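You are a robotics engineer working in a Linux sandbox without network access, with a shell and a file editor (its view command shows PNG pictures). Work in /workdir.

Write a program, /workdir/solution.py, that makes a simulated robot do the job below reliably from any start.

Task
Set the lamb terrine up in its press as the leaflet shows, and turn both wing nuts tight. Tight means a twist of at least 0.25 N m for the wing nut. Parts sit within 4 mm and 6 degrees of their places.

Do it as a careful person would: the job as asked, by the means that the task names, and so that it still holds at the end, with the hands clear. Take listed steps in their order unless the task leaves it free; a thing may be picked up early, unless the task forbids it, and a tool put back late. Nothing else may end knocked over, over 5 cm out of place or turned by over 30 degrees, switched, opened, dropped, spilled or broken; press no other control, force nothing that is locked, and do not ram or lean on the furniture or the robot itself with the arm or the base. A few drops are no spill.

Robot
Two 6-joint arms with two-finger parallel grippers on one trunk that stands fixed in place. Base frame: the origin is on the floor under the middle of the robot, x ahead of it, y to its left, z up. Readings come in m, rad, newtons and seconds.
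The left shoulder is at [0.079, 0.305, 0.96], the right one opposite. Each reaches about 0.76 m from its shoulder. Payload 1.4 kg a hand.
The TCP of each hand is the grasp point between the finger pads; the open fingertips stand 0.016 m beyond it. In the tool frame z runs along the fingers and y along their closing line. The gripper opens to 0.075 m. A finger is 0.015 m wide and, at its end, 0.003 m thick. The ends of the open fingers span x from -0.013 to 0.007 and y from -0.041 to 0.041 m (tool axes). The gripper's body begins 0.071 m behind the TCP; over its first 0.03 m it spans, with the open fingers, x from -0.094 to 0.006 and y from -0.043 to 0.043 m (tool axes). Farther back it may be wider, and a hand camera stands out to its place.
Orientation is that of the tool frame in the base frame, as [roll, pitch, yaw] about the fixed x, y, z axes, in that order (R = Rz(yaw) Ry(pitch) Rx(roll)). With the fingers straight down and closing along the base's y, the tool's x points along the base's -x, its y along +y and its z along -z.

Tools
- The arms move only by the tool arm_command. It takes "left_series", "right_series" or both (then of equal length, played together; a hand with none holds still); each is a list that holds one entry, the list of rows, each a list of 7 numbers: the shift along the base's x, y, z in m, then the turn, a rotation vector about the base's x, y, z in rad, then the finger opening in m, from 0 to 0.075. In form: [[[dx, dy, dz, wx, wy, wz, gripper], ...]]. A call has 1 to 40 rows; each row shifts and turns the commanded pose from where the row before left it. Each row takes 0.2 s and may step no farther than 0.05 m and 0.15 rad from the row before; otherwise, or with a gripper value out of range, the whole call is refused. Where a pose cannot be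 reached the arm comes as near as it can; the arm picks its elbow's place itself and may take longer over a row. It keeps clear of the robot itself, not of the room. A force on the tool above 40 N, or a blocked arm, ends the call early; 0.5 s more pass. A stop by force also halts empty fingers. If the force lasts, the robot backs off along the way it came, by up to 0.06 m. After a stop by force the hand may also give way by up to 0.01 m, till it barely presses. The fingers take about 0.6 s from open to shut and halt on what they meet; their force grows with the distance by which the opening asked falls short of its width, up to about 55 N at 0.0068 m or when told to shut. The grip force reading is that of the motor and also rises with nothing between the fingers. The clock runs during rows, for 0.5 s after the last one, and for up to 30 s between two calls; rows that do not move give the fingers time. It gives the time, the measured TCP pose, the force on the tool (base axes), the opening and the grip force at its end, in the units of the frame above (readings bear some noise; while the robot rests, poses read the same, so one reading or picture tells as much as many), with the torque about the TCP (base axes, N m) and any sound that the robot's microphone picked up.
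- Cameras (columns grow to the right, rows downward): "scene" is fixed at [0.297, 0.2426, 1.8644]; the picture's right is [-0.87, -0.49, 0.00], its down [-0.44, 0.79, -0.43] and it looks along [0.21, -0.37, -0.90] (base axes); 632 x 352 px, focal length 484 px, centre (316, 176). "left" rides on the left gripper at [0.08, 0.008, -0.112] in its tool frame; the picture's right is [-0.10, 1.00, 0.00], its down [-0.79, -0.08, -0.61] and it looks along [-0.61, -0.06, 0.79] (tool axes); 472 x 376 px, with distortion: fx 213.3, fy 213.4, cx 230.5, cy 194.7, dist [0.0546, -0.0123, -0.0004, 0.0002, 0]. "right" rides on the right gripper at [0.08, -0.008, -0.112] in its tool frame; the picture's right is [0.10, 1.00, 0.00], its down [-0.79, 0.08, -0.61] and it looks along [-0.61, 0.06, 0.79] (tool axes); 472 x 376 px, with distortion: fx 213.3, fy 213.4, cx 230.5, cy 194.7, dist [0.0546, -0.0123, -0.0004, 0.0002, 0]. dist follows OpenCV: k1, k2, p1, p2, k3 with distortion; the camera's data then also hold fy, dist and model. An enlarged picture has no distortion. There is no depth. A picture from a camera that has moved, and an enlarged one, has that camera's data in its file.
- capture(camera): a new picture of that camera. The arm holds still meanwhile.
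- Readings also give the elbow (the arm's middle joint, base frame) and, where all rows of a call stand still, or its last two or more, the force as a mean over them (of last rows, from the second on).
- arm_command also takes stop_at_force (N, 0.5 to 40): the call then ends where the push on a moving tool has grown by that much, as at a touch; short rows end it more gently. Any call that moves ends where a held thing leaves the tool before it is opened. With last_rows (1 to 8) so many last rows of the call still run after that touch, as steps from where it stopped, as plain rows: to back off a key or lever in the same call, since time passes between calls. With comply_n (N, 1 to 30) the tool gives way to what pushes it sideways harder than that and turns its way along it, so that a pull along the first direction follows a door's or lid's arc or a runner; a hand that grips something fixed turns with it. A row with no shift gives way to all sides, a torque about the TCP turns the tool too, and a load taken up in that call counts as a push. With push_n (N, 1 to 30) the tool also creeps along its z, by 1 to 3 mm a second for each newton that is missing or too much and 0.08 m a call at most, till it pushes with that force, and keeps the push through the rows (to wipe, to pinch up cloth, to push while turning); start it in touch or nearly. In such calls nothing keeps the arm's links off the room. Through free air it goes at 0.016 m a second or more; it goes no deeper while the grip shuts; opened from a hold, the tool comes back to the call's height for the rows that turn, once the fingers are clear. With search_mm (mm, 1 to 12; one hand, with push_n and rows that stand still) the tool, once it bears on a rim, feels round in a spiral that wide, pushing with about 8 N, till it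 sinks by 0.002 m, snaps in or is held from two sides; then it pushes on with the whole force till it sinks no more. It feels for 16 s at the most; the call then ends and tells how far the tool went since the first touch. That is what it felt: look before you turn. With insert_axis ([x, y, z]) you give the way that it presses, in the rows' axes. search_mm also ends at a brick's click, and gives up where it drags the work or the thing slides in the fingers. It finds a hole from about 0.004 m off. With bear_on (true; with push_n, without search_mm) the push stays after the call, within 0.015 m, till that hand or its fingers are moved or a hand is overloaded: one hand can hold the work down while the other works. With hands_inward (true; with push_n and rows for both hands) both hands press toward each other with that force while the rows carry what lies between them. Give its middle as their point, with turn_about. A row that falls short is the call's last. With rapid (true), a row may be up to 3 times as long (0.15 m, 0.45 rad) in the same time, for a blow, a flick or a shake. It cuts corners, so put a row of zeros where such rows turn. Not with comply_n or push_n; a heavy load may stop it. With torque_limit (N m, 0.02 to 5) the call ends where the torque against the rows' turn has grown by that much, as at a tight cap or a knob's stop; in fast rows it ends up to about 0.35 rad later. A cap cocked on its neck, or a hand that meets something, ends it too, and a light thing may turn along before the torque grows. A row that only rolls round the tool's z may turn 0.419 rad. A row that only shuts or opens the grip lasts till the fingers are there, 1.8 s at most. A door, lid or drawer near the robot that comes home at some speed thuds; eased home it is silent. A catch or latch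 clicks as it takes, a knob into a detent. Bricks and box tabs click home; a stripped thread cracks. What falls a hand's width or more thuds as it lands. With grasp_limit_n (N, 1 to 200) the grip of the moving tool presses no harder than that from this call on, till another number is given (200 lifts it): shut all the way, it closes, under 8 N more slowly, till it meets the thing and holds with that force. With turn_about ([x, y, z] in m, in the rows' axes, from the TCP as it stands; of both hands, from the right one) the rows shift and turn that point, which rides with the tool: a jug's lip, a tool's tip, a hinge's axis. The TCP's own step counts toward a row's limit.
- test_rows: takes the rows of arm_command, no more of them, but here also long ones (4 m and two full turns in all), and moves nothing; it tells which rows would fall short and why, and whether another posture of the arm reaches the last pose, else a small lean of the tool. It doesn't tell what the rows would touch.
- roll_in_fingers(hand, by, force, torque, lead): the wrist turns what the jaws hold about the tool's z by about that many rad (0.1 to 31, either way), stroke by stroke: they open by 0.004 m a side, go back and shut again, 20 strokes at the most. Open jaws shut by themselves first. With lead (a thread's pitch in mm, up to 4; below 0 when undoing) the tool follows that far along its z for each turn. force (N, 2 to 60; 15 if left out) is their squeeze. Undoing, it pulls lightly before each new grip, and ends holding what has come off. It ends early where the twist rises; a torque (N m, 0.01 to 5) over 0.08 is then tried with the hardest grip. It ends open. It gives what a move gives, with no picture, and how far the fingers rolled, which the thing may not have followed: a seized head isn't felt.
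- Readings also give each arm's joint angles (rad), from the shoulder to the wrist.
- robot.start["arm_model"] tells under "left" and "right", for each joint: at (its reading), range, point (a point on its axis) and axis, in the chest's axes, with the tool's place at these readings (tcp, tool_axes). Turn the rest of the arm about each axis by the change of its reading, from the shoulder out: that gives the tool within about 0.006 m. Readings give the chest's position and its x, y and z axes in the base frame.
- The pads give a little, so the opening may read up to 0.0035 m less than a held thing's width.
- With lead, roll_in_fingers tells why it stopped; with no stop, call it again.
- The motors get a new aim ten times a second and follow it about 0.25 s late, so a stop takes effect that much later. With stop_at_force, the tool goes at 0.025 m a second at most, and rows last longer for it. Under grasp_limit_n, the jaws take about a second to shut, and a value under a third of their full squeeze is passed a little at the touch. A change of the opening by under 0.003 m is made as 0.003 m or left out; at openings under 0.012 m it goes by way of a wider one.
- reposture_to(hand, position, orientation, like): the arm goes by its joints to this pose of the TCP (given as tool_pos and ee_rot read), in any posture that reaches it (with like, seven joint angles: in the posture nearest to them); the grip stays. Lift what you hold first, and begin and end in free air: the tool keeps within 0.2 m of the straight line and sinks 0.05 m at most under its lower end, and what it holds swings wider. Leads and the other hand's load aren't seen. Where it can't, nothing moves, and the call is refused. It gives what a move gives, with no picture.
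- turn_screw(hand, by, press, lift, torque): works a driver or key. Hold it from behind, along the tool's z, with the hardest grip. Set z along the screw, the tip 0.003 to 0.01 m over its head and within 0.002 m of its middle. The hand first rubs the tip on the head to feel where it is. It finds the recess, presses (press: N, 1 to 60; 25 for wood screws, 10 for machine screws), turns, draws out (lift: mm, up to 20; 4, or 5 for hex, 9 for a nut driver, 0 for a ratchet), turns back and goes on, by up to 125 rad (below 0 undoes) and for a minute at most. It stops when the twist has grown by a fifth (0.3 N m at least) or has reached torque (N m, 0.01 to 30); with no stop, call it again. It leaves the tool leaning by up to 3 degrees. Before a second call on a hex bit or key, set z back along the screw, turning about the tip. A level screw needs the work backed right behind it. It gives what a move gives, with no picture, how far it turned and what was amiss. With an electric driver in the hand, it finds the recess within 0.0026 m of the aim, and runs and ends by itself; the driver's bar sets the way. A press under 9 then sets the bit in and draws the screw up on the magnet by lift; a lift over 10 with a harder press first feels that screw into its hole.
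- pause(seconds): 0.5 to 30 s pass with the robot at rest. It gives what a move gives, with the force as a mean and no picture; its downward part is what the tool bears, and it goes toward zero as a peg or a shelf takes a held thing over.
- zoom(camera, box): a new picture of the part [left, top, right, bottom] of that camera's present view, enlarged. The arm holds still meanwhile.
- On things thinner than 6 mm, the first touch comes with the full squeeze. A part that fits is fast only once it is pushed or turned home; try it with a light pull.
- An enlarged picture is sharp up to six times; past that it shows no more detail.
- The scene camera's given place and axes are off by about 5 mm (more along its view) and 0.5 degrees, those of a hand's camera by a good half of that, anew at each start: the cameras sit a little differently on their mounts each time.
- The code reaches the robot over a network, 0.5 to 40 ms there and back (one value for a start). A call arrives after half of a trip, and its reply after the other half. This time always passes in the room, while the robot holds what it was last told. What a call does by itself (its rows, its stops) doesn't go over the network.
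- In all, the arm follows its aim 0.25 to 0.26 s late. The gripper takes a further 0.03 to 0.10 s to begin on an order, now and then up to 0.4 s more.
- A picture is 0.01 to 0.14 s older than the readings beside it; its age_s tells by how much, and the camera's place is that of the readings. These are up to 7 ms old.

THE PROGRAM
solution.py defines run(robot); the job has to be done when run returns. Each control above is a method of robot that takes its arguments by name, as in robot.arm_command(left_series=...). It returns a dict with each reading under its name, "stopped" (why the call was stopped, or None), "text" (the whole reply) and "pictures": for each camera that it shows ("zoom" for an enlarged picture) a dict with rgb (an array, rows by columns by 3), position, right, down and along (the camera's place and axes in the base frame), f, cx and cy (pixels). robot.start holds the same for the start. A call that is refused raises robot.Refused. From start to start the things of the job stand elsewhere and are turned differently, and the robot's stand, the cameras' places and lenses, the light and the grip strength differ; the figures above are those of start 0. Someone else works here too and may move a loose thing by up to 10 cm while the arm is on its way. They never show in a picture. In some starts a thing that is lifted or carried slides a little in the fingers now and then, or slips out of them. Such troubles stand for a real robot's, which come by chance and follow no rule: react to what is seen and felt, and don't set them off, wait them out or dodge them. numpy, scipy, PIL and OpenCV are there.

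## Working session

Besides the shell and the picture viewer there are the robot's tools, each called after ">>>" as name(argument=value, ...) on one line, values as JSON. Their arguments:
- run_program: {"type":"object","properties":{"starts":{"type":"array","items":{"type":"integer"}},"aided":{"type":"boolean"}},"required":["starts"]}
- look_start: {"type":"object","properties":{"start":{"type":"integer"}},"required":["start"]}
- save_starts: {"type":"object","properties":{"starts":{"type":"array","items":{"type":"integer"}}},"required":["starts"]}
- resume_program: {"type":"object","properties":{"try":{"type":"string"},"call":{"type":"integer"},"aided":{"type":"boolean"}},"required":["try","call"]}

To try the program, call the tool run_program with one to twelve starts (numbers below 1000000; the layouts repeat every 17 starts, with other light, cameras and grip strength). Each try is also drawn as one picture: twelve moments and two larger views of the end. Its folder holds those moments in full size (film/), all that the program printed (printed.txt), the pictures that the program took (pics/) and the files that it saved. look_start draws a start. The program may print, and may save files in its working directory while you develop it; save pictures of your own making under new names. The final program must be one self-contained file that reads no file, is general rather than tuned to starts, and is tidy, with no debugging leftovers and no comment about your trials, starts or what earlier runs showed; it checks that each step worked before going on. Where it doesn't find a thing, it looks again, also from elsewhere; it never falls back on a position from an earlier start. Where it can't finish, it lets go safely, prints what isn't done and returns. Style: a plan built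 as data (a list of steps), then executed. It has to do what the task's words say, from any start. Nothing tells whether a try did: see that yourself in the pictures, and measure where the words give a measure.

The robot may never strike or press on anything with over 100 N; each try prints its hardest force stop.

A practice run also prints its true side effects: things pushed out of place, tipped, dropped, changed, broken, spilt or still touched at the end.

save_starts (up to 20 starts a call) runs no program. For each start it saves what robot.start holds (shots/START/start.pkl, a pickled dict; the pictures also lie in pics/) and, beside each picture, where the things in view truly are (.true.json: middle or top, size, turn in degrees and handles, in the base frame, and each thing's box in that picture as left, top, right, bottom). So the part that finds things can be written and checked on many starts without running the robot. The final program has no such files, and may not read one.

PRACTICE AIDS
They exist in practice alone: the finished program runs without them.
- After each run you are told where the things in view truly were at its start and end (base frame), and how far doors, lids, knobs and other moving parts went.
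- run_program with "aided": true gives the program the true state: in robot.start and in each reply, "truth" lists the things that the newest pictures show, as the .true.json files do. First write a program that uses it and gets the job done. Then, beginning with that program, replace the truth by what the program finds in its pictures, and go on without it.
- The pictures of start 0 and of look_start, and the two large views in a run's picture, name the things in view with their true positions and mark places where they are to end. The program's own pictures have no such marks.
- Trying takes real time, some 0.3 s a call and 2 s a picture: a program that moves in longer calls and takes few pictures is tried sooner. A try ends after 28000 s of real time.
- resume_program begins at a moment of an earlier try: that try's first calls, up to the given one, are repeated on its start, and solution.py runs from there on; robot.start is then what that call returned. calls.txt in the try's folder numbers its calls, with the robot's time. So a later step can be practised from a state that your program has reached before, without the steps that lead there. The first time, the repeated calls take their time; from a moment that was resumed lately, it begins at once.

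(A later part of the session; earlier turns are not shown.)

```bash
cd /workdir/dev && ls && wc -l [a-m]_*.py && cat r2.py && cat dbg.py && cat k_nuts.py
```

```text
a_geom.py
b_shape.py
build.py
c_parts.py
cal1.py
cal2.py
cal3.py
cal4.py
cal5.py
cal6.py
cal7.py
d_view.py
dbg.py
dims.py
e1.py
e2.py
e3.py
e4.py
e5.py
e6.py
e_arm.py
f_belief.py
g_find.py
h_bench.py
i_plan.py
j_skills.py
k_nuts.py
kin.py
l_main.py
lg.sh
lib.py
m1.py
m10.py
m11.py
m12.py
m13.py
m14.py
m15.py
m16.py
m17.py
m18.py
m19.py
m2.py
m20.py
m3.py
m4.py
m5.py
m6.py
m7.py
m8.py
m9.py
mont.py
ov0.py
plot.py
r1.py
r2.py
r3.py
r4.py
r5.py
sub.py
t1.py
t2.py
t3.py
t4.py
t5.py
t6.py
t7.py
x0.py
x1.py
   119 a_geom.py
   161 b_shape.py
   251 c_parts.py
   245 d_view.py
   238 e_arm.py
   210 f_belief.py
   102 g_find.py
   311 h_bench.py
   330 i_plan.py
   515 j_skills.py
   134 k_nuts.py
    51 l_main.py
  2667 total
RESUME=None;ATTEMPTS=3;WALL=2700
_attempt=attempt
def attempt(b,step,afresh):
    save_state(b,Dbg.k,PLAN.index(step));Dbg.k+=1;say('STEP',step.what,afresh);return _attempt(b,step,afresh)
def print(*a,_p=print,**k):
    if k:_p(*a,**k)
    else:say('PRINT',*a)
_run=run;Dbg.k=0
def run(robot):
    spy=Spy(robot)
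    try:
        if RESUME:
            b,Dbg.k,n=load_state(RESUME,spy)
            for step in PLAN[n:]:
                if not any(attempt(b,step,afresh=c or AFRESH and step is PLAN[n]) for c in range(ATTEMPTS)):break
        else:_run(spy)
    except BaseException as e:
        say('END',traceback.format_exc()[-700:] if not isinstance(e,(Trouble,SystemExit)) else repr(e))
    save_state(Dbg.bench,99,None)
AFRESH=False
# development only: logging wrapped round the real code
import pickle,time,traceback,sys
np.set_printoptions(precision=2,suppress=True,linewidth=200)
TN={'press base':'base','drip pan':'pan','terrine mould':'mould','pressing plate':'plate','press beam':'beam','mould board':'mould board','press parts board':'parts board','press spring':'spring','thick washer':'washer','wing nut':'nut'}
class Dbg: n=0;t=0;calls=0;truth=None;log=open('log.txt','w',buffering=1);bench=None;t0=time.time();moves=[]
def say(*a):print('%4d %5.0f %5.0f'%(Dbg.calls,Dbg.t,time.time()-Dbg.t0),*a,file=Dbg.log)
class Spy:
    def __init__(s,r):s.r=r;s.start=r.start;s.Refused=r.Refused
    def __getattr__(s,k):
        def f(**kw):
            if time.time()-Dbg.t0>WALL:raise SystemExit('wall')
            d=getattr(s.r,k)(**kw);Dbg.calls+=1;Dbg.t=d.get('t',Dbg.t);Dbg.last=d
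            if d.get('truth'):Dbg.truth=d['truth']
            if d.get('stopped'):say('STOPPED',d['stopped'])
            ex=[l for l in d['text'].split('\n') if k not in('zoom','capture') and not l.startswith(('t:','left','right','chest'))]
            if ex:say('TEXT',ex)
            return d
        return f
def versus(t):
    tr=[x for x in Dbg.truth or [] if TN.get(x['name'])==getattr(t,'name',0)]
    if not tr:return ''
    x=min(tr,key=lambda x:np.linalg.norm(x['centre']-t.centre()));return '(%.0f %.0f %.0f|%.0f/%d)'%(*((t.centre()-x['centre'])*1e3),tilt_of(t.place())/DEG,x['tilt'])
_fit=fit_edges
def fit_edges(view,*a):
    out=_fit(view,*a);Dbg.fit=(view,out[2],np.linalg.norm(out[0]));return out
_obs=Bench.observe
def observe(self,view,camera,wanted=()):
    Dbg.fit=None;Dbg.bench=self;sup=_obs(self,view,camera,wanted);Dbg.n+=1
    say('  see',Dbg.n,camera.name,'f%.0f'%view.f,'z%.1f'%(Dbg.fit[2] if Dbg.fit else -1),' '.join('%s%s %.2f%s'%('*'*(t in wanted),getattr(t,'name','fingers')[:7].replace(' ','_'),s,versus(t) if t in wanted else '') for t,s in sup.items()))
    if Dbg.fit and view.width<1000:
        back=inverse(camera.place());pickle.dump(dict(png=cv2.imencode('.png',view.rgb)[1],f=view.f,centre=view.centre,cast=view.cast,tool=camera.hand and back@camera.hand.place(),gap=camera.hand and camera.hand.gap,things=[(t.name,back@t.place(),sup.get(t),t in wanted,versus(t)) for t in self.known()]),open('look%03d.pkl'%Dbg.n,'wb'))
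    k=1 if view.width>1000 else 2;im=cv2.resize(view.rgb[...,::-1],None,fx=k,fy=k,interpolation=cv2.INTER_CUBIC)
    for c in (Dbg.fit[1] if Dbg.fit else []):
        for u in (c.pixels+.5)*k-.5:
            if abs(u).max()<1e4:cv2.circle(im,(int(u[0]*16),int(u[1]*16)),20,(255,0,255),-1,cv2.LINE_AA,4)
    cv2.putText(im,'%d %s'%(Dbg.n,camera.name),(8,40),0,1.4,(0,255,255),3);cv2.imwrite('see%03d.jpg'%Dbg.n,im);return sup
Bench.observe=observe
_send=Bench.send
def send(self,series,*a,**kw):
    r=_send(self,series,*a,**kw)
    for h,(p,o) in series.items():Dbg.moves.append(dict(n=Dbg.calls,h=h.name,aim=h.aim,goal=p[-1],q=h.angles,load=h.load,tau=h.torques(h.angles)[1],gap=h.gap,m=h.moment,f=Dbg.last[h.name+'_wrist_force'],rows=len(p)))
    return r
Bench.send=send
def dump(b,name):
    pickle.dump(dict(things=[(t.name,t.pose) for t in b.things],errors=[h.errors for h in b.hands],start={k:v for k,v in b.robot.start.items()},moves=Dbg.moves),open(name,'wb'))
import io
class _P(pickle.Pickler):
    def persistent_id(s,o):
        if isinstance(o,type) and globals().get(o.__name__) is o and o.__module__==Bench.__module__:return ('c',o.__name__)
        if isinstance(o,Spy):return ('r',0)
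        for t in Dbg.bench.things:
            if o is t.kind:return ('k',t.name)
            if o is t.shape:return ('s',t.name)
def save_state(b,step,extra=None):
    Dbg.bench=b;f=open('state%02d.pkl'%step,'wb');_P(f).dump((b,step,Dbg.calls,Dbg.n,extra));f.close();say('STATE',step,'call',Dbg.calls)
    pickle.dump(Dbg.moves,open('moves.pkl','wb'))
def load_state(path,spy):
    kinds=make_kinds()
    class U(pickle.Unpickler):
        def persistent_load(s,p):return {'c':lambda:globals()[p[1]],'r':lambda:spy,'k':lambda:kinds[p[1]],'s':lambda:kinds[p[1]].shape}[p[0]]()
    b,step,Dbg.calls,Dbg.n,extra=U(open(path,'rb')).load();Dbg.bench=b;return b,step,extra
def brief(a):
    if isinstance(a,Thing):return a.name
    if isinstance(a,Hand):return a.name
    if isinstance(a,np.ndarray) and a.shape==(4,4):return '[%.0f %.0f %.0f t%.0f y%.0f]'%(*a[:3,3]*1e3,tilt_of(a)/DEG,yaw_of(a)/DEG)
    if isinstance(a,(int,str)):return str(a)
    if isinstance(a,float):return '%.4g'%a
    return ''
def traced(name):
    f=globals()[name]
    def g(*a,**k):
        say(name,*filter(None,map(brief,a)));r=f(*a,**k)
        if name=='route':say('   ->',r[0].name,'lean %.0f'%np.degrees(np.arccos(-r[2][2,2])),'w%.0f'%(r[1].width*1e3),brief(r[2]),'to',brief(r[3].place))
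        if name=='choose_site':say('   -> site',brief(r[0]),[(t.name,brief(p)) for t,p in r[1]])
        return r
    globals()[name]=g
for _n in 'free put_aside choose_site route inspect take set_down let_go carry_base insert park start_nut turn_nut'.split():traced(_n)
_misfit=misfit
def misfit(b,t,side):
    r=_misfit(b,t,side);say('  misfit',t.name,'%.1f'%(r*1e3));return r
_off=Approach.offsets
def offsets(self):
    r=_off(self);Dbg.trace.append(r);return r
def _tr(name):
    f=getattr(Approach,name)
    def g(self,*a):
        Dbg.trace=[];r=f(self,*a);T=Dbg.trace;k=max(1,len(T)//10);say('  '+name,r if name!='touch' else self.error*1e3,len(T),' '.join('%.1f(%.0f,%.0f)'%(h*1e3,*s[:2]*1e3) for h,s in T[:-1:k]+T[-1:]));return r
    setattr(Approach,name,g)
Dbg.trace=[];Approach.offsets=offsets
for _n in('feel_in','slide_down','touch'):_tr(_n)
_cr=crossing
def crossing(t,*s):
    r=_cr(t,*s);say('  crossing',[np.round(x[2],2) for x in s],'rays %.0f'%np.degrees(np.arccos(s[0][1]@s[1][1])),None if r is None else r[:3,2]);return r
_ra=Hand.recover_aim
def recover_aim(h):
    a=h.aim;_ra(h)
    if a is not h.aim:say('RESYNC',h.name,(a-h.angles)*1e3)
Hand.recover_aim=recover_aim
_settle=Bench.settle
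def settle(self,goals,*a,**k):
    e=lambda:' '.join('%.1f %.1f %.1f a%.1f'%(*-difference(t,h.place())[:3]*1e3,np.linalg.norm(difference(t,h.place())[3:])/DEG) for h,t in goals.items())
    e0=e();n=Dbg.calls;_settle(self,goals,*a,**k);say('  settle',e0,'> %dx >'%(Dbg.calls-n),e())
Bench.settle=settle
_wind=wind
def wind(b,hand,place,hold,angle,step,**k):
    y0=hand.place();r=_wind(b,hand,place,hold,angle,step,**k);e=difference(hand.place(),screwed(place,angle)@hold)
    say('  wind %.0f'%(angle/DEG),'off %.1f %.1f %.1f yaw %.1f'%(*e[:3]*1e3,e[5]/DEG),'M',hand.moment,'F',np.round(Dbg.last[hand.name+'_wrist_force']),'lag7 %.3f'%(hand.aim-hand.angles)[5],'gap %.1f'%(hand.gap*1e3),'h %.1f'%(height_of(b,min(b.named('nut'),key=lambda n:np.linalg.norm(n.centre()-place[:3,3])))*1e3));return r
_bear=Bench.bear
def bear(self,hands,load):
    z=[h.place()[2,3] for h in hands];_bear(self,hands,load);say('  bear',load,'dz',np.array([h.place()[2,3] for h in hands])*1e3-np.array(z)*1e3)
Bench.bear=bear
_sf=Bench.set_fingers
def set_fingers(self,o):
    _sf(self,o)
    if 0 in o.values():say('  shut',[round(h.gap*1e3,1) for h in o])
Bench.set_fingers=set_fingers
# ---------------------------------------------------------------- the wing nuts

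PITCH = 1.25 * MM
TWIST = 0.35
CLEAR_OF_WINGS = 0.066
# A nut is run down to this height over its washer; from there on the two take turns.
NEARLY_DOWN = 0.0018


def on_post(bench, nut, side):
    """The nut's pose, brought onto the axis of its post."""
    own = inverse(bench.base.place()) @ nut.place()
    return bench.base.place() @ flat_pose(side * POST, 0, own[2, 3], yaw_of(own))


def height_of(bench, nut):
    """How far the nut stands over the height at which it meets its washer."""
    return (inverse(bench.base.place()) @ nut.place())[2, 3] - SEATS["nut"][0]


def screwed(place, angle):
    """The pose of a nut after it has been turned down its thread by this angle."""
    return place @ flat_pose(0, 0, -PITCH * angle / (2 * np.pi), -angle)


def wind(bench, hand, place, hold, angle, step, **options):
    """Moves a hand along with a nut that turns from this place. Returns whether the torque has stopped it."""
    angles = np.linspace(0, angle, int(abs(angle) / step) + 2)[1:]
    tools = np.array([screwed(place, turned_by) @ hold for turned_by in angles])
    stopped = bench.send({hand: (hand.exact(tools), hand.opening)}, **options)
    if stopped and "torque" not in stopped:
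        raise Trouble(f"a turn was stopped: {stopped}")
    return bool(stopped)


def look_at_nut(bench, nut, side, camera):
    """Finds the height and the heading of a nut that is on its post."""
    for doubt in (1, 2.5):
        nut.set(on_post(bench, nut, side), spread_of((0.2, 0.2, doubt), (0.7, 0.7, 5 * doubt)), bench.base)
        if bench.look(camera, nut, nut.centre() + 0.035 * STAR) >= SEEN:
            return
        camera.hand.loosen(2)
    raise Trouble("the nut doesn't show on its post")


def start_nut(bench, nut, side):
    """Sets the held nut on its post and turns it until a light pull shows that the thread has it."""
    hand = nut.hand
    for _ in range(5):
        way = Approach(bench, nut, side)
        way.line_up()
        way.aim()
        way.feel_in(way.entry - 0.002)
        bench.bear([hand], -0.3)
        wind(bench, hand, nut.place(), inverse(nut.pose), np.pi, 0.08, torque_limit=TWIST)
        height = height_of(bench, nut)
        bench.bear([hand], 0.7)
        if height_of(bench, nut) < height + 0.004:
            bench.bear([hand], 0.0)
            let_go(bench, hand)
            look_at_nut(bench, nut, side, hand.camera)
            nut.seat = (side,)
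            return
        hand.load = nut.kind.load
        lift(bench, nut)
    raise Trouble("the thread doesn't take the nut")


def turn_nut(bench, nut, strokes, lowest=-1.0):
    """Turns a nut by so many half turns, or until it is down to a height. Returns whether it has come tight."""
    side, = nut.seat
    grasps = [grasp for grasp in nut.kind.grasps if grasp.width > 0.04]
    station = seat_station(bench.hands, nut, grasps, seat_place(bench.base.place(), "nut", side), bench.obstacles([nut]))
    if not station.best():
        raise Trouble("no hand can turn the nut")
    hand, hold = bench.hands[station.best()[0]], grasps[station.best()[1]].tool
    sweep = station.choice(*station.best())[1] @ turned(UP * -np.pi / 2)

    def swept(place):
        """How far a pose of the nut is turned back from the middle of the wrist's sweep."""
        return yaw_of(inverse(bench.base.place() @ sweep) @ place)

    def nut_near(angle):
        """Of the nut's two like poses, the one that is nearer to this angle of the sweep."""
        place = on_post(bench, nut, side)
        return place @ turned(UP * np.pi * round((angle - swept(place)) / np.pi))

    def look():
        look_at_nut(bench, nut, side, hand.camera)
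        return nut_near(swept(hand.place() @ inverse(hold)))

    bench.retire(bench.other(hand))
    bench.set_fingers({hand: CLEAR_OF_WINGS})
    bench.travel(hand, backed(nut_near(0.12) @ hold, HOVER))
    bench.look(hand.camera, bench.base)
    bench.slide({hand: look() @ hold})
    tight = False
    for _ in range(strokes):
        back = swept(nut_near(0.12)) - swept(hand.place() @ inverse(hold))
        if abs(back) > 0.3:
            wind(bench, hand, screwed(nut_near(0.12), back), hold, -back, 0.14)
        place = look()
        bench.settle({hand: place @ hold}, 1.2 * MM, 2)
        bench.set_fingers({hand: 0})
        if not hand.holds(0.043):
            raise Trouble("the fingers missed the nut's wings")
        nut.hand_over(hand)
        try:
            tight = wind(bench, hand, place, hold, max(swept(place) + np.pi / 2, 0.15), 0.1, torque_limit=TWIST)
        finally:
            nut.hand_over(None)
        bench.bear([hand], 0.0)
        bench.set_fingers({hand: CLEAR_OF_WINGS})
        if tight or height_of(bench, nut) < lowest:
            break
    bench.slide({hand: backed(hand.place(), HOVER)})
    return tight


def high_nuts(bench):
    return [nut for nut in bench.named("nut") if height_of(bench, nut) > NEARLY_DOWN]


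def run_down(bench):
    for nut in high_nuts(bench):
        turn_nut(bench, nut, 20, NEARLY_DOWN)


def tighten(bench):
    """Gives the nuts half a turn each, the higher one first, so that the beam stays level, until neither goes on."""
    for _ in range(12):
        if all([turn_nut(bench, nut, 1) for nut in sorted(bench.named("nut"), key=lambda nut: -height_of(bench, nut))]):
            bench.tight = True
            return
```

```bash
cd /workdir/dev && cat j_skills.py l_main.py
```

```text
# ---------------------------------------------------------------- taking and putting

LOOKS = pinches([ORIGIN], 0, WIDE_OPEN, range(-50, 51, 10), [-0.05], lean_cost=0.15)
HEADINGS = np.array([turned(UP * yaw * DEG) for yaw in range(0, 180, 15)])


def visit(bench, point, earlier, across=None):
    """Brings a hand's camera near to a point, away from earlier eyes and well out of a plane. Returns that camera."""
    station = Station(bench.hands, None, LOOKS, pose(point), [(STILL, STILL)], bench.obstacles(), symmetries=HEADINGS)
    eyes = (station.tools @ bench.hands[0].camera.pose)[..., :3, 3]
    rays = point + (eyes - point)[..., None, :] * np.linspace(0.15, 1, 24)[:, None]
    for shape, place in bench.solids():
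        station.prices += 0.6 * (shape.distance(apply(inverse(place), rays), 0.01).min(-1) < 0.006)
    for eye in earlier:
        station.prices += np.exp(-(np.linalg.norm(eyes - eye, axis=-1) / 0.12) ** 2)
    if across is not None:
        station.prices -= 3 * np.minimum(np.abs(unit(eyes - point) @ across), 0.75)
    best = station.best()
    if best is None:
        raise Trouble("no camera can be brought near")
    hand = bench.hands[best[0]]
    bench.retire(bench.other(hand))
    bench.set_fingers({hand: WIDE_OPEN})
    bench.travel(hand, station.choice(*best)[0])
    return hand.camera


def confirm(bench, thing, camera, afresh=False):
    """Looks at a loose thing, and round about if it isn't as believed. Returns its support."""
    support = bench.look(camera, thing)
    enough = SEEN if thing.kind.ragged and not afresh else FOUND
    for half, wanted in ((0.02, 1.0 if afresh else enough), (0.11, enough)):
        if support < wanted:
            view = bench.enlarge(camera, thing.centre()[None], half + thing.shape.size / 2)
            if bench.seek(thing, view, camera, area_round(thing.centre(), half), max(FOUND, support + 0.03)):
                support = bench.look(camera, thing)
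    return support


def inspect(bench, thing):
    """Looks closely at a loose thing, from other sides if need be. A ragged one is where two views cross."""
    eyes, first, plane = [], None, None
    for _ in range(3 + thing.kind.ragged):
        camera = visit(bench, thing.centre(), eyes, plane)
        eyes.append(camera.place()[:3, 3])
        if confirm(bench, thing, camera, True) < FOUND:
            continue
        sight = eyes[-1], unit(thing.centre() - eyes[-1]), thing.place()[:3, 2]
        if thing.kind.ragged:
            place = first and crossing(thing, first, sight)
            if place is None:
                first, plane = sight, unit(np.cross(*sight[1:]))
                continue
            thing.set(place, spread_of(1.5, 3), camera)
        bench.lay(thing)
        thing.inspected = True
        return
    bench.phantoms.append((thing.name, thing.pose))
    thing.pose = None
    raise Trouble(f"the {thing.name} isn't where it was")


def crossing(thing, *sights):
    """The pose of a round thing from two sights, each an eye, a ray and the axis as it seemed; None if they disagree.

    A sight tells well in which plane with its ray the axis lies, and roughly at which angle, but not to which side."""
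    eyes, rays, axes = map(np.array, zip(*sights))
    lengths = np.linalg.lstsq(rays.T * [1, -1], eyes[1] - eyes[0], rcond=None)[0]
    points = eyes + rays * lengths[:, None]
    trials = unit(thing.belief.random.normal(size=(40000, 3)))
    angles, seemed = np.arccos(np.abs(trials @ rays.T)), np.arccos(np.abs(np.sum(axes * rays, 1)))
    misses = np.sum((trials @ np.cross(rays, axes).T / (2.5 * DEG)) ** 2 + ((angles - seemed) / (14 * DEG)) ** 2, 1)
    if misses.min() > 8 or np.linalg.norm(points[1] - points[0]) > 0.008:
        return None
    axis = trials[misses.argmin()]
    return pose(points[1], align(UP, axis * np.sign(axis[2]))) @ pose(-thing.shape.middle)


def look_over(bench):
    """Finds every thing, and makes sure of those that have shown only from afar."""
    bench.survey()
    for thing in bench.things[2:]:
        if thing.merit < SURE:
            inspect(bench, thing)


def watch(bench, thing, places=(), slack=0.3):
    """Looks at a held thing together with the places that it is to go to, end by end if it is long."""
    hand, hull = thing.hand, thing.shape.hull
    if not hand.holds(thing.grasp.width):
        raise Trouble(f"the {thing.name} has left the fingers")
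    ends = [hull] if thing.kind.small else [np.r_[hull[side * hull[:, 0] > 0], [(side * 0.7 * hull[:, 0].max(), 0, 0)]]
                                            for side in (1, -1)]
    for shift, wanted in ((slack, FOUND), (5, SEEN)):
        thing.loosen(spread_of((shift, 0.1, shift), shift * np.array([0.7, 2.4, 0.7])), thing.grasp.point)
        supports = [] if thing.kind.small or shift < 1 and places else [bench.look(hand.camera, thing)]
        supports += [bench.look(hand.camera, thing, np.vstack([apply(place, end) for place in (thing.place(), *places)]))
                     for end in ends if places or thing.kind.small]
        if np.mean(supports) >= wanted:
            return
    raise Trouble(f"the {thing.name} doesn't show in the fingers")


def take(bench, thing, goal):
    """Picks a thing up so that it can go on toward the goal. Returns the next station on its way."""
    thing.inspected = False
    for _ in range(4):
        if thing.kind.small and not thing.inspected:
            inspect(bench, thing)
        hand, grasp, tool, onward = route(bench, thing, goal)
        planned = thing.place()
        hold = inverse(planned) @ tool
        bench.retire(bench.other(hand))
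        bench.set_fingers({hand: grasp.opening})
        bench.travel(hand, backed(tool, HOVER))
        if confirm(bench, thing, hand.camera) < SEEN:
            raise Trouble(f"the {thing.name} isn't where it was")
        moved = np.linalg.norm(difference(thing.place(), planned) * [1, 1, 1, 0.04, 0.04, 0.04]) > 0.012
        if not moved and (thing.inspected or not thing.kind.ragged) and Station(
                [hand], None, [grasp.moved(hold)], thing.place(), TAKING, bench.obstacles([thing]), symmetries=STILL[None]).best():
            break
    else:
        raise Trouble(f"no grasp on the {thing.name} stays free")
    for distance in (0.016, 0):
        bench.slide({hand: backed(thing.place() @ hold, distance)})
        bench.look(hand.camera, thing, None if thing.kind.small else apply(thing.place(), grasp.point + 0.05 * STAR))
        bench.settle({hand: backed(thing.place() @ hold, distance)}, (0.7 if thing.kind.small else 1.2) * MM + distance / 20)
    bench.set_fingers({hand: 0})
    for _ in range(2 * (thing.shape.high[2] < 0.005)):
        if not hand.holds(grasp.width):
            # The fingers have passed over a flat thing, or caught on what is under it.
            hold = inverse(thing.place()) @ lifted(hand.place(), np.sign(hand.gap - grasp.width) * 1.5 * MM)
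            bench.set_fingers({hand: grasp.opening})
            bench.settle({hand: thing.place() @ hold}, 0.4 * MM)
            bench.set_fingers({hand: 0})
    if not hand.holds(grasp.width):
        thing.loosen(spread_of(4, 10))
        raise Trouble(f"the fingers missed the {thing.name}")
    thing.grip(hand, grasp)
    hand.load = thing.kind.load
    lift(bench, thing)
    watch(bench, thing, slack=1.0)
    return onward


def lift(bench, thing):
    """Raises a held thing clear of what it lies on, or off the posts that it is on."""
    base, rise = bench.base.place(), UP * HOVER
    if clearance(thing.shape, thing.place()[None], [(POSTS, base)])[0] < 0:
        rise = base[:3, 2] * (POST_TOP + 0.03 - apply(inverse(base), thing.centre())[2])
    bench.slide({thing.hand: shifted(thing.hand.place(), rise)}, 0.008)


def let_go(bench, hand):
    """Opens the fingers and draws them back."""
    thing, tool = hand.held, hand.place()
    bench.set_fingers({hand: thing.grasp.opening})
    thing.hand_over(None)
    hand.held, hand.load = None, 0.0
    thing.loosen(spread_of(1.5, 6 if thing.kind.small else 2))
    bench.slide({hand: backed(tool, HOVER)})


def landing(bench, thing, spot):
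    """The station at which a thing can be put down as it is held."""
    kind = thing.kind
    return Station([thing.hand], kind, [thing.hold()], lifted(spot, 0.003), TAKING, bench.obstacles(), kind.skews,
                   kind.rocks if spot[2, 2] > 0.9 else ())


def set_down(bench, thing, spot):
    """Puts the held thing down at a free place."""
    hand, station = thing.hand, landing(bench, thing, spot)
    if not station.best():
        raise Trouble(f"the {thing.name} can't be put down as it is held")
    tool, symmetry = station.choice(0, 0)
    place = tool @ thing.pose

    def goal(rise):
        return {hand: lifted(lowered(thing.shape, place, bench.floors()), rise) @ inverse(thing.pose)}

    bench.travel(hand, goal(HOVER)[hand])
    bench.settle(goal(HOVER), 3 * MM, 2)
    watch(bench, thing, slack=1.5)
    bench.slide(goal(0.006))
    bench.settle(goal(0.006), 1.5 * MM, 2)
    bench.slide(goal(-0.002), 0.003)
    bench.bear([hand], -0.1)
    let_go(bench, hand)
    thing.pose = shifted(spot @ symmetry, (thing.centre() - apply(spot, thing.shape.middle)) * [1, 1, 0])
    if confirm(bench, thing, hand.camera) < SEEN:
        raise Trouble(f"the {thing.name} didn't stay where it was put")
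    bench.lay(thing)


def fetch(bench, thing, goal):
    """Takes a thing, with set-downs if need be, so that it can be put at the station that goal() gives."""
    for _ in range(5):
        station = goal()
        onward = take(bench, thing, station)
        if onward is station:
            return
        set_down(bench, thing, onward.place)
    raise Trouble(f"the {thing.name} can't be got into the right grasp")


def park(bench, thing, spot):
    fetch(bench, thing, lambda: station_at(bench, thing, spot, bench.obstacles([thing]), True))
    set_down(bench, thing, spot)


def put_aside(bench, thing):
    """Puts the held thing down at the best place that suits its grasp."""
    lift(bench, thing)
    watch(bench, thing, slack=3)
    spot = next((place for _, place, _ in spots(bench, thing, []) if landing(bench, thing, place).best()), None)
    if spot is None:
        raise Trouble(f"there is no room for the {thing.name}")
    set_down(bench, thing, spot)


def free(bench, hand):
    """Lets a hand put down what it has, or give up what it has lost, and draws it back."""
    thing = hand.held
    if thing:
        bench.set_fingers({hand: 0})
        with contextlib.suppress(Trouble):
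            if hand.gap > EMPTY:
                put_aside(bench, thing)
    if hand.held:
        if hand.gap > EMPTY:
            with contextlib.suppress(Trouble):
                bench.slide({hand: lowered(thing.shape, thing.place(), bench.solids()) @ inverse(thing.pose)}, 0.005)
        thing.pose = thing.hand = hand.held = None
    hand.load = 0.0
    if hand.opening < hand.gap + MM:
        bench.set_fingers({hand: min(hand.gap + 0.014, WIDE_OPEN)})
    if bench.room(hand, hand.place()[None], bench.solids(), 0.012)[0] < 0.012:
        bench.slide({hand: backed(hand.place(), HOVER)})


def swing(path):
    """The base's pose and the share of its weight that the hands bear, for each row of a carry along a path.

    The arms yield so far under the base that they count as blocked if they stand still, so a carry is a single call."""
    start, top_a, top_b, site = path[[0, 1, -2, -1]]
    across = int(np.clip(np.linalg.norm(difference(top_b, top_a)[:3]) / 0.018, 6, 15))
    stages = [(start, 0, 0), (lifted(start, 0.01), 1, 5), (top_a, 1, 4), (top_b, 1, across), (lifted(site, 0.02), 1, 4),
              (lifted(site, -0.014), 1, 8), (lifted(site, -0.004), 0, 4)]
    rows = []
    for (a, share_a, _), (b, share_b, count) in zip(stages, stages[1:]):
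        for time in np.arange(1, count + 1) / count:
            eased = time * time * (3 - 2 * time) if b is top_b else time
            rows.append((nudged(a, difference(b, a) * eased), share_a + (share_b - share_a) * time))
    return map(np.array, zip(*rows))


def carry_base(bench, site):
    """Both hands take the base by its posts and carry it to the site."""
    base, carry = bench.base, plan_carry(bench, site)
    if carry is None or clearance(base.shape, site[None], bench.solids([base, *bench.boards]))[0] < 0.004:
        raise Trouble("the way for the base isn't clear")
    path, holds = carry

    def tools(distance):
        return {hand: backed(base.place() @ hold, distance) for hand, hold in holds.items()}

    bench.set_fingers(dict.fromkeys(holds, 0.045))
    for hand in holds:
        bench.travel(hand, tools(HOVER)[hand])
        if confirm(bench, base, hand.camera) < SEEN or apart(base.kind, base.place(), path[0]) > 0.015:
            raise Trouble("the base isn't where it was")
    bench.slide(tools(0))
    for hand in holds:
        bench.look(hand.camera, base, hand.place()[:3, 3] + 0.07 * STAR)
    bench.settle(tools(0), 1.2 * MM)
    bench.set_fingers(dict.fromkeys(holds, 0))
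    if not all(hand.holds(0.008) for hand in holds):
        raise Trouble("the fingers missed a post")
    path[0] = base.place()
    holds = {hand: inverse(path[0]) @ hand.place() for hand in holds}
    places, shares = swing(path)
    series = {}
    for hand, hold in holds.items():
        hand.load = base.kind.load
        series[hand] = hand.exact(places @ hold), 0
        hand.load, hand.trim = 0.0, np.zeros(6)
    bench.send(series, shares[:, None] * base.kind.load)
    bench.bear(bench.hands, 0.0)
    left, right = (hand.place()[:3, 3] for hand in bench.hands)
    was_left, was_right = ((path[-1] @ holds[hand])[:3, 3] for hand in bench.hands)
    change = np.r_[left + right - was_left - was_right, turn_vector(align(was_left - was_right, left - right))]
    base.set(nudged(path[-1], change * [0.5, 0.5, 0, 0, 0, 1]), spread_of((6, 4, 2), (1, 2.5, 2)))
    bench.set_fingers(dict.fromkeys(holds, 0.045))
    bench.slide({hand: backed(hand.place(), HOVER) for hand in holds})
    if min([confirm(bench, base, hand.camera) for hand in holds]) < SEEN:
        raise Trouble("the base isn't where it was put")
    bench.lay(base)


def stands_ready(bench):
    """Whether the base stands firmly where every part can be put into it."""
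    place = bench.base.place()
    return (tilt_of(place) < 4.5 * DEG and footing(bench, place[None])[0, 4:].min() > 0.006
            and within_reach(bench, place))


def place_base(bench):
    """Makes room for the base within reach of the arms, and carries it there."""
    site, moves = choose_site(bench)
    for thing, spot in moves:
        park(bench, thing, spot)
    look_over(bench)
    carry_base(bench, site)
    look_over(bench)
    if not stands_ready(bench):
        raise Trouble("the base doesn't stand well")


# ---------------------------------------------------------------- building the press

SITS = 0.004
# How far the arm is told past what a part bears on, and how far apart the turns of a search are.
PRESS, SPIRAL = 0.006, 0.0014


def seat_of(bench, thing, side):
    """Where a part belongs, given where the part under it has come to sit."""
    seat = seat_place(bench.base.place(), thing.name, side)
    under = {"mould": "pan", "plate": "mould"}.get(thing.name)
    if under is None:
        return seat
    own = inverse(seat) @ bench.named(under)[0].place()
    return seat @ flat_pose(*own[:2, 3], 0, wrap(yaw_of(own), np.pi))


def in_seat(bench, thing, side):
    """A part's pose in the frame of its seat, and the symmetry that is taken out of it."""
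    own = inverse(seat_of(bench, thing, side)) @ thing.place() @ thing.kind.symmetries
    nearest = np.trace(own, axis1=1, axis2=2).argmax()
    return own[nearest], thing.kind.symmetries[nearest]


def misfit(bench, thing, side):
    """How far a part is from its seat, with a degree of turn or tilt counted as 0.7 mm (less for a small part)."""
    own = in_seat(bench, thing, side)[0]
    middle = apply(own, thing.shape.middle) - thing.shape.middle
    angle = tilt_of(own) / 3 if thing.kind.small else max(abs(yaw_of(own)), 2 * tilt_of(own))
    return max(np.linalg.norm(middle[:2]), abs(middle[2]), angle / DEG * 0.7 * MM)


def rest_in_seat(bench, thing, side, spread):
    """Takes a part to lie level in its seat; only those in loose guides keep their own way to one side."""
    own, symmetry = in_seat(bench, thing, side)
    aside = np.r_[own[:2, 3], 0, yaw_of(own)] * ([0, 0, 0, 1] if SEATS[thing.name][0] > 0.1 else 1)
    thing.set(seat_of(bench, thing, side) @ flat_pose(*aside) @ inverse(symmetry), spread, bench.base)


class Approach:
    """A held part on its way down into its seat."""

    def __init__(self, bench, thing, side):
        self.bench, self.thing, self.side, self.hand, self.entry = bench, thing, side, thing.hand, SEATS[thing.name][1]
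        station = seat_station([self.hand], thing, [thing.hold()], seat_of(bench, thing, side), bench.obstacles())
        if not station.best():
            raise Trouble(f"the {thing.name} can't be put in as it is held")
        # The error is how far a touch has shown the part to be believed off, in the frame of its seat.
        self.symmetry, self.error = station.choice(0, 0)[1], ORIGIN

    def seat(self):
        return seat_of(self.bench, self.thing, self.side) @ pose(self.error)

    def place(self, rise, x=0.0, y=0.0, twist=0.0):
        return self.seat() @ flat_pose(x, y, rise, twist) @ self.symmetry

    def tool(self, *offsets):
        return self.place(*offsets) @ inverse(self.thing.pose)

    def goal(self, *offsets):
        return {self.hand: self.tool(*offsets)}

    def offsets(self):
        """The part's height over its seat, and its shifts and its twist to the side."""
        own = inverse(self.seat()) @ self.thing.place() @ inverse(self.symmetry)
        return own[2, 3], np.r_[own[:2, 3], yaw_of(own)]

    def sight(self):
        """The direction from the part to the hand's camera, and the level ones along it and across it."""
        sight = unit(self.seat()[:3, :3].T @ (self.hand.camera.place()[:3, 3] - self.thing.centre()))
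        return sight, unit(sight * [1, 1, 0]), unit(np.cross(UP, sight))

    def line_up(self):
        """Brings the part over its seat, and makes sure of where the press is."""
        bench, hand = self.bench, self.hand
        bench.travel(hand, self.tool(self.entry + 0.025))
        bench.settle(self.goal(self.entry + 0.025), 3 * MM, 2)
        bench.base.loosen(spread_of(0.3, 0.1))
        for doubt in (1, 3):
            hand.loosen(doubt)
            if bench.look(hand.camera, bench.base) >= FOUND:
                break
        watch(bench, self.thing, slack=1.5)

    def aim(self):
        """Lowers the part until it is just over its guides, looking and correcting on the way."""
        self.error, self.hand.trim = ORIGIN, self.hand.trim * (self.thing.kind.load > 0.15)
        for rise, tolerance in ((0.012, 1.5 * MM), (0.005, 0.9 * MM)):
            self.bench.slide(self.goal(self.entry + rise), 0.005)
            watch(self.bench, self.thing, [self.place(self.entry - 0.006)])
            self.bench.settle(self.goal(self.entry + rise), tolerance)
        if self.thing.kind.small and not self.thing.kind.ragged:
            self.touch()

    def touch(self):
        """Sets the part on the end of its post, off to one side. The height tells the error along the line of sight."""
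        sight, _, across = self.sight()
        self.bench.slide(self.goal(self.entry + 0.005, *0.004 * across[:2]), 0.005)
        self.bench.slide(self.goal(self.entry - PRESS, *0.004 * across[:2]), 0.003)
        excess = self.offsets()[0] - self.entry
        if excess > -0.003:
            self.error = excess * np.r_[sight[:2] / max(sight[2], 0.45), 1]
        self.bench.slide(self.goal(self.entry + 0.005), 0.005)
        self.bench.settle(self.goal(self.entry + 0.004), 0.9 * MM)

    def spiral(self, steps):
        """The shifts and the twist after so many steps of a search, which is widest along the camera's line of sight."""
        radius = np.sqrt(SPIRAL * steps * MM / np.pi)
        angle = 2 * np.pi * radius / SPIRAL
        _, along, across = self.sight()
        shift = 1.2 * np.cos(angle) * along + 0.7 * np.sin(angle) * across
        return radius * np.r_[shift[:2], 0 if self.thing.kind.small else 1.4 * np.sin(1.6 * angle) / self.thing.shape.size]

    def step(self, tools):
        """Plays a row for each of these tool poses. Returns the part's offsets."""
        stopped = self.bench.send({self.hand: (self.hand.exact(np.array(tools)), self.hand.opening)})
        if stopped:
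            raise Trouble(f"the {self.thing.name} is stuck: {stopped}")
        return self.offsets()

    def feel_in(self, depth):
        """Lowers the part to this height in small steps, and slides it round in a spiral wherever it bears on a rim."""
        hand, height = self.hand, self.offsets()[0]
        told, level, centre, searched = height, height, np.zeros(3), 0
        while height > depth and searched < 36:
            told -= 0.0013
            if told < height - PRESS:
                told, searched = height - PRESS, searched + 1
            wanted = centre + self.spiral(searched)
            height, aside = self.step([self.tool(told, *wanted)])
            miss = hand.exact(self.tool(height, *wanted)) - hand.exact(self.tool(height, *aside))
            hand.trim = np.clip(hand.trim + 0.6 * miss, -0.07, 0.07)
            if height < level - 0.002:
                level, centre, searched = height, aside if searched > 2 else centre, 0
        return height <= depth

    def slide_down(self, depth, hops):
        """Lowers the part along its guides; where it catches, it is lifted a little and set down a little otherwise."""
        height, aside = self.offsets()
        told, self.hand.trim = height - PRESS / 2, self.hand.trim * (self.thing.kind.load > 0.15)
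        while height > depth:
            told -= 0.004
            if told > height - 2 * PRESS:
                height = self.step([self.tool(told, *aside)])[0]
                continue
            if not hops:
                return False
            told, hops = height - PRESS, hops - 1
            jog = self.bench.belief.random.normal(size=6) * spread_of((2.2, 2.2, 0), 0.1 / self.thing.shape.size)
            height, aside = self.step([nudged(self.tool(rise, *aside), jog, self.thing.centre())
                                       for rise in [height + 0.005] * 3 + [height - 0.002, told]])
        return True


def insert(bench, thing, side):
    """Lowers the held part into its seat and lets it go there."""
    way = Approach(bench, thing, side)
    guided = max(way.entry - 0.006, 0.0018)

    def goes_in():
        way.aim()
        way.feel_in(guided)
        watch(bench, thing, [thing.place()], 0.8)
        return way.offsets()[0] < guided + (0.002 if way.entry > 0.01 else 0.0005)

    way.line_up()
    if not (any(goes_in() for _ in range(4)) and way.slide_down(0.009, 25)):
        raise Trouble(f"the {thing.name} doesn't go in")
    way.slide_down(0.002, 3)
    bench.bear([way.hand], -0.1)
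    let_go(bench, way.hand)
    if thing.kind.small:
        rest_in_seat(bench, thing, side, spread_of(1, 2))
    if confirm(bench, thing, way.hand.camera) < SEEN or misfit(bench, thing, side) > SITS:
        raise Trouble(f"the {thing.name} doesn't sit in its place")
    take_as_seated(bench, thing, side)


def take_as_seated(bench, thing, side):
    rest_in_seat(bench, thing, side, spread_of((0.6, 0.6, 0.4), 0.025 / thing.shape.size))
    thing.seat = (side,)


def put_in(bench, name, side):
    """Fetches a part and puts it into the press, unless one has come to sit there already."""
    seat = seat_place(bench.base.place(), name, side)
    loose = [thing for thing in bench.named(name) if not thing.seat]
    for thing in loose:
        if misfit(bench, thing, side) < 2 * SITS:
            inspect(bench, thing)
            if misfit(bench, thing, side) < 0.7 * SITS:
                return take_as_seated(bench, thing, side)
    thing = min(loose, key=lambda thing: side * (seat[:3, 0] @ (seat[:3, 3] - thing.centre())))
    fetch(bench, thing, lambda: seat_station(bench.hands, thing, thing.kind.grasps, seat_of(bench, thing, side),
                                             bench.obstacles([thing])))
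    (start_nut if name == "nut" else insert)(bench, thing, side)
# ---------------------------------------------------------------- the job

def seat_step(what, name, side=0):
    return Step(what, functools.partial(put_in, name=name, side=side),
                lambda bench: any(thing.seat == (side,) for thing in bench.named(name)))


Step = collections.namedtuple("Step", "what do done")
PLAN = [
    Step("stand the base within reach", place_base, lambda bench: bench.seated() or stands_ready(bench)),
    seat_step("set the drip pan on the base", "pan"),
    seat_step("set the mould in the pan", "mould"),
    seat_step("lay the pressing plate on the terrine", "plate"),
    seat_step("lay the beam over the posts", "beam"),
    seat_step("put the first spring on", "spring", 1),
    seat_step("put the second spring on", "spring", -1),
    seat_step("put the first washer on", "washer", 1),
    seat_step("put the second washer on", "washer", -1),
    seat_step("start the first wing nut", "nut", 1),
    seat_step("start the second wing nut", "nut", -1),
    Step("run the wing nuts down", run_down, lambda bench: not high_nuts(bench)),
    Step("turn both wing nuts tight", tighten, lambda bench: bench.tight),
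]
ATTEMPTS = 6


def attempt(bench, step, afresh):
    """Tries a step once; if afresh, with free hands and a new look at the table. Returns whether it is done."""
    try:
        if afresh:
            for hand in bench.hands:
                free(bench, hand)
            look_over(bench)
        if not step.done(bench):
            step.do(bench)
        return step.done(bench)
    except (Trouble, bench.robot.Refused) as trouble:
        print(f"{step.what}: {trouble}")
        return False


def run(robot):
    bench = Bench(robot)
    for number, step in enumerate(PLAN):
        if not any(attempt(bench, step, afresh=count or not number) for count in range(ATTEMPTS)):
            print("Not done: " + "; ".join(left.what for left in PLAN[number:]))
            break
    for hand in bench.hands:
        with contextlib.suppress(Trouble, robot.Refused):
            free(bench, hand)
            bench.retire(hand)
```

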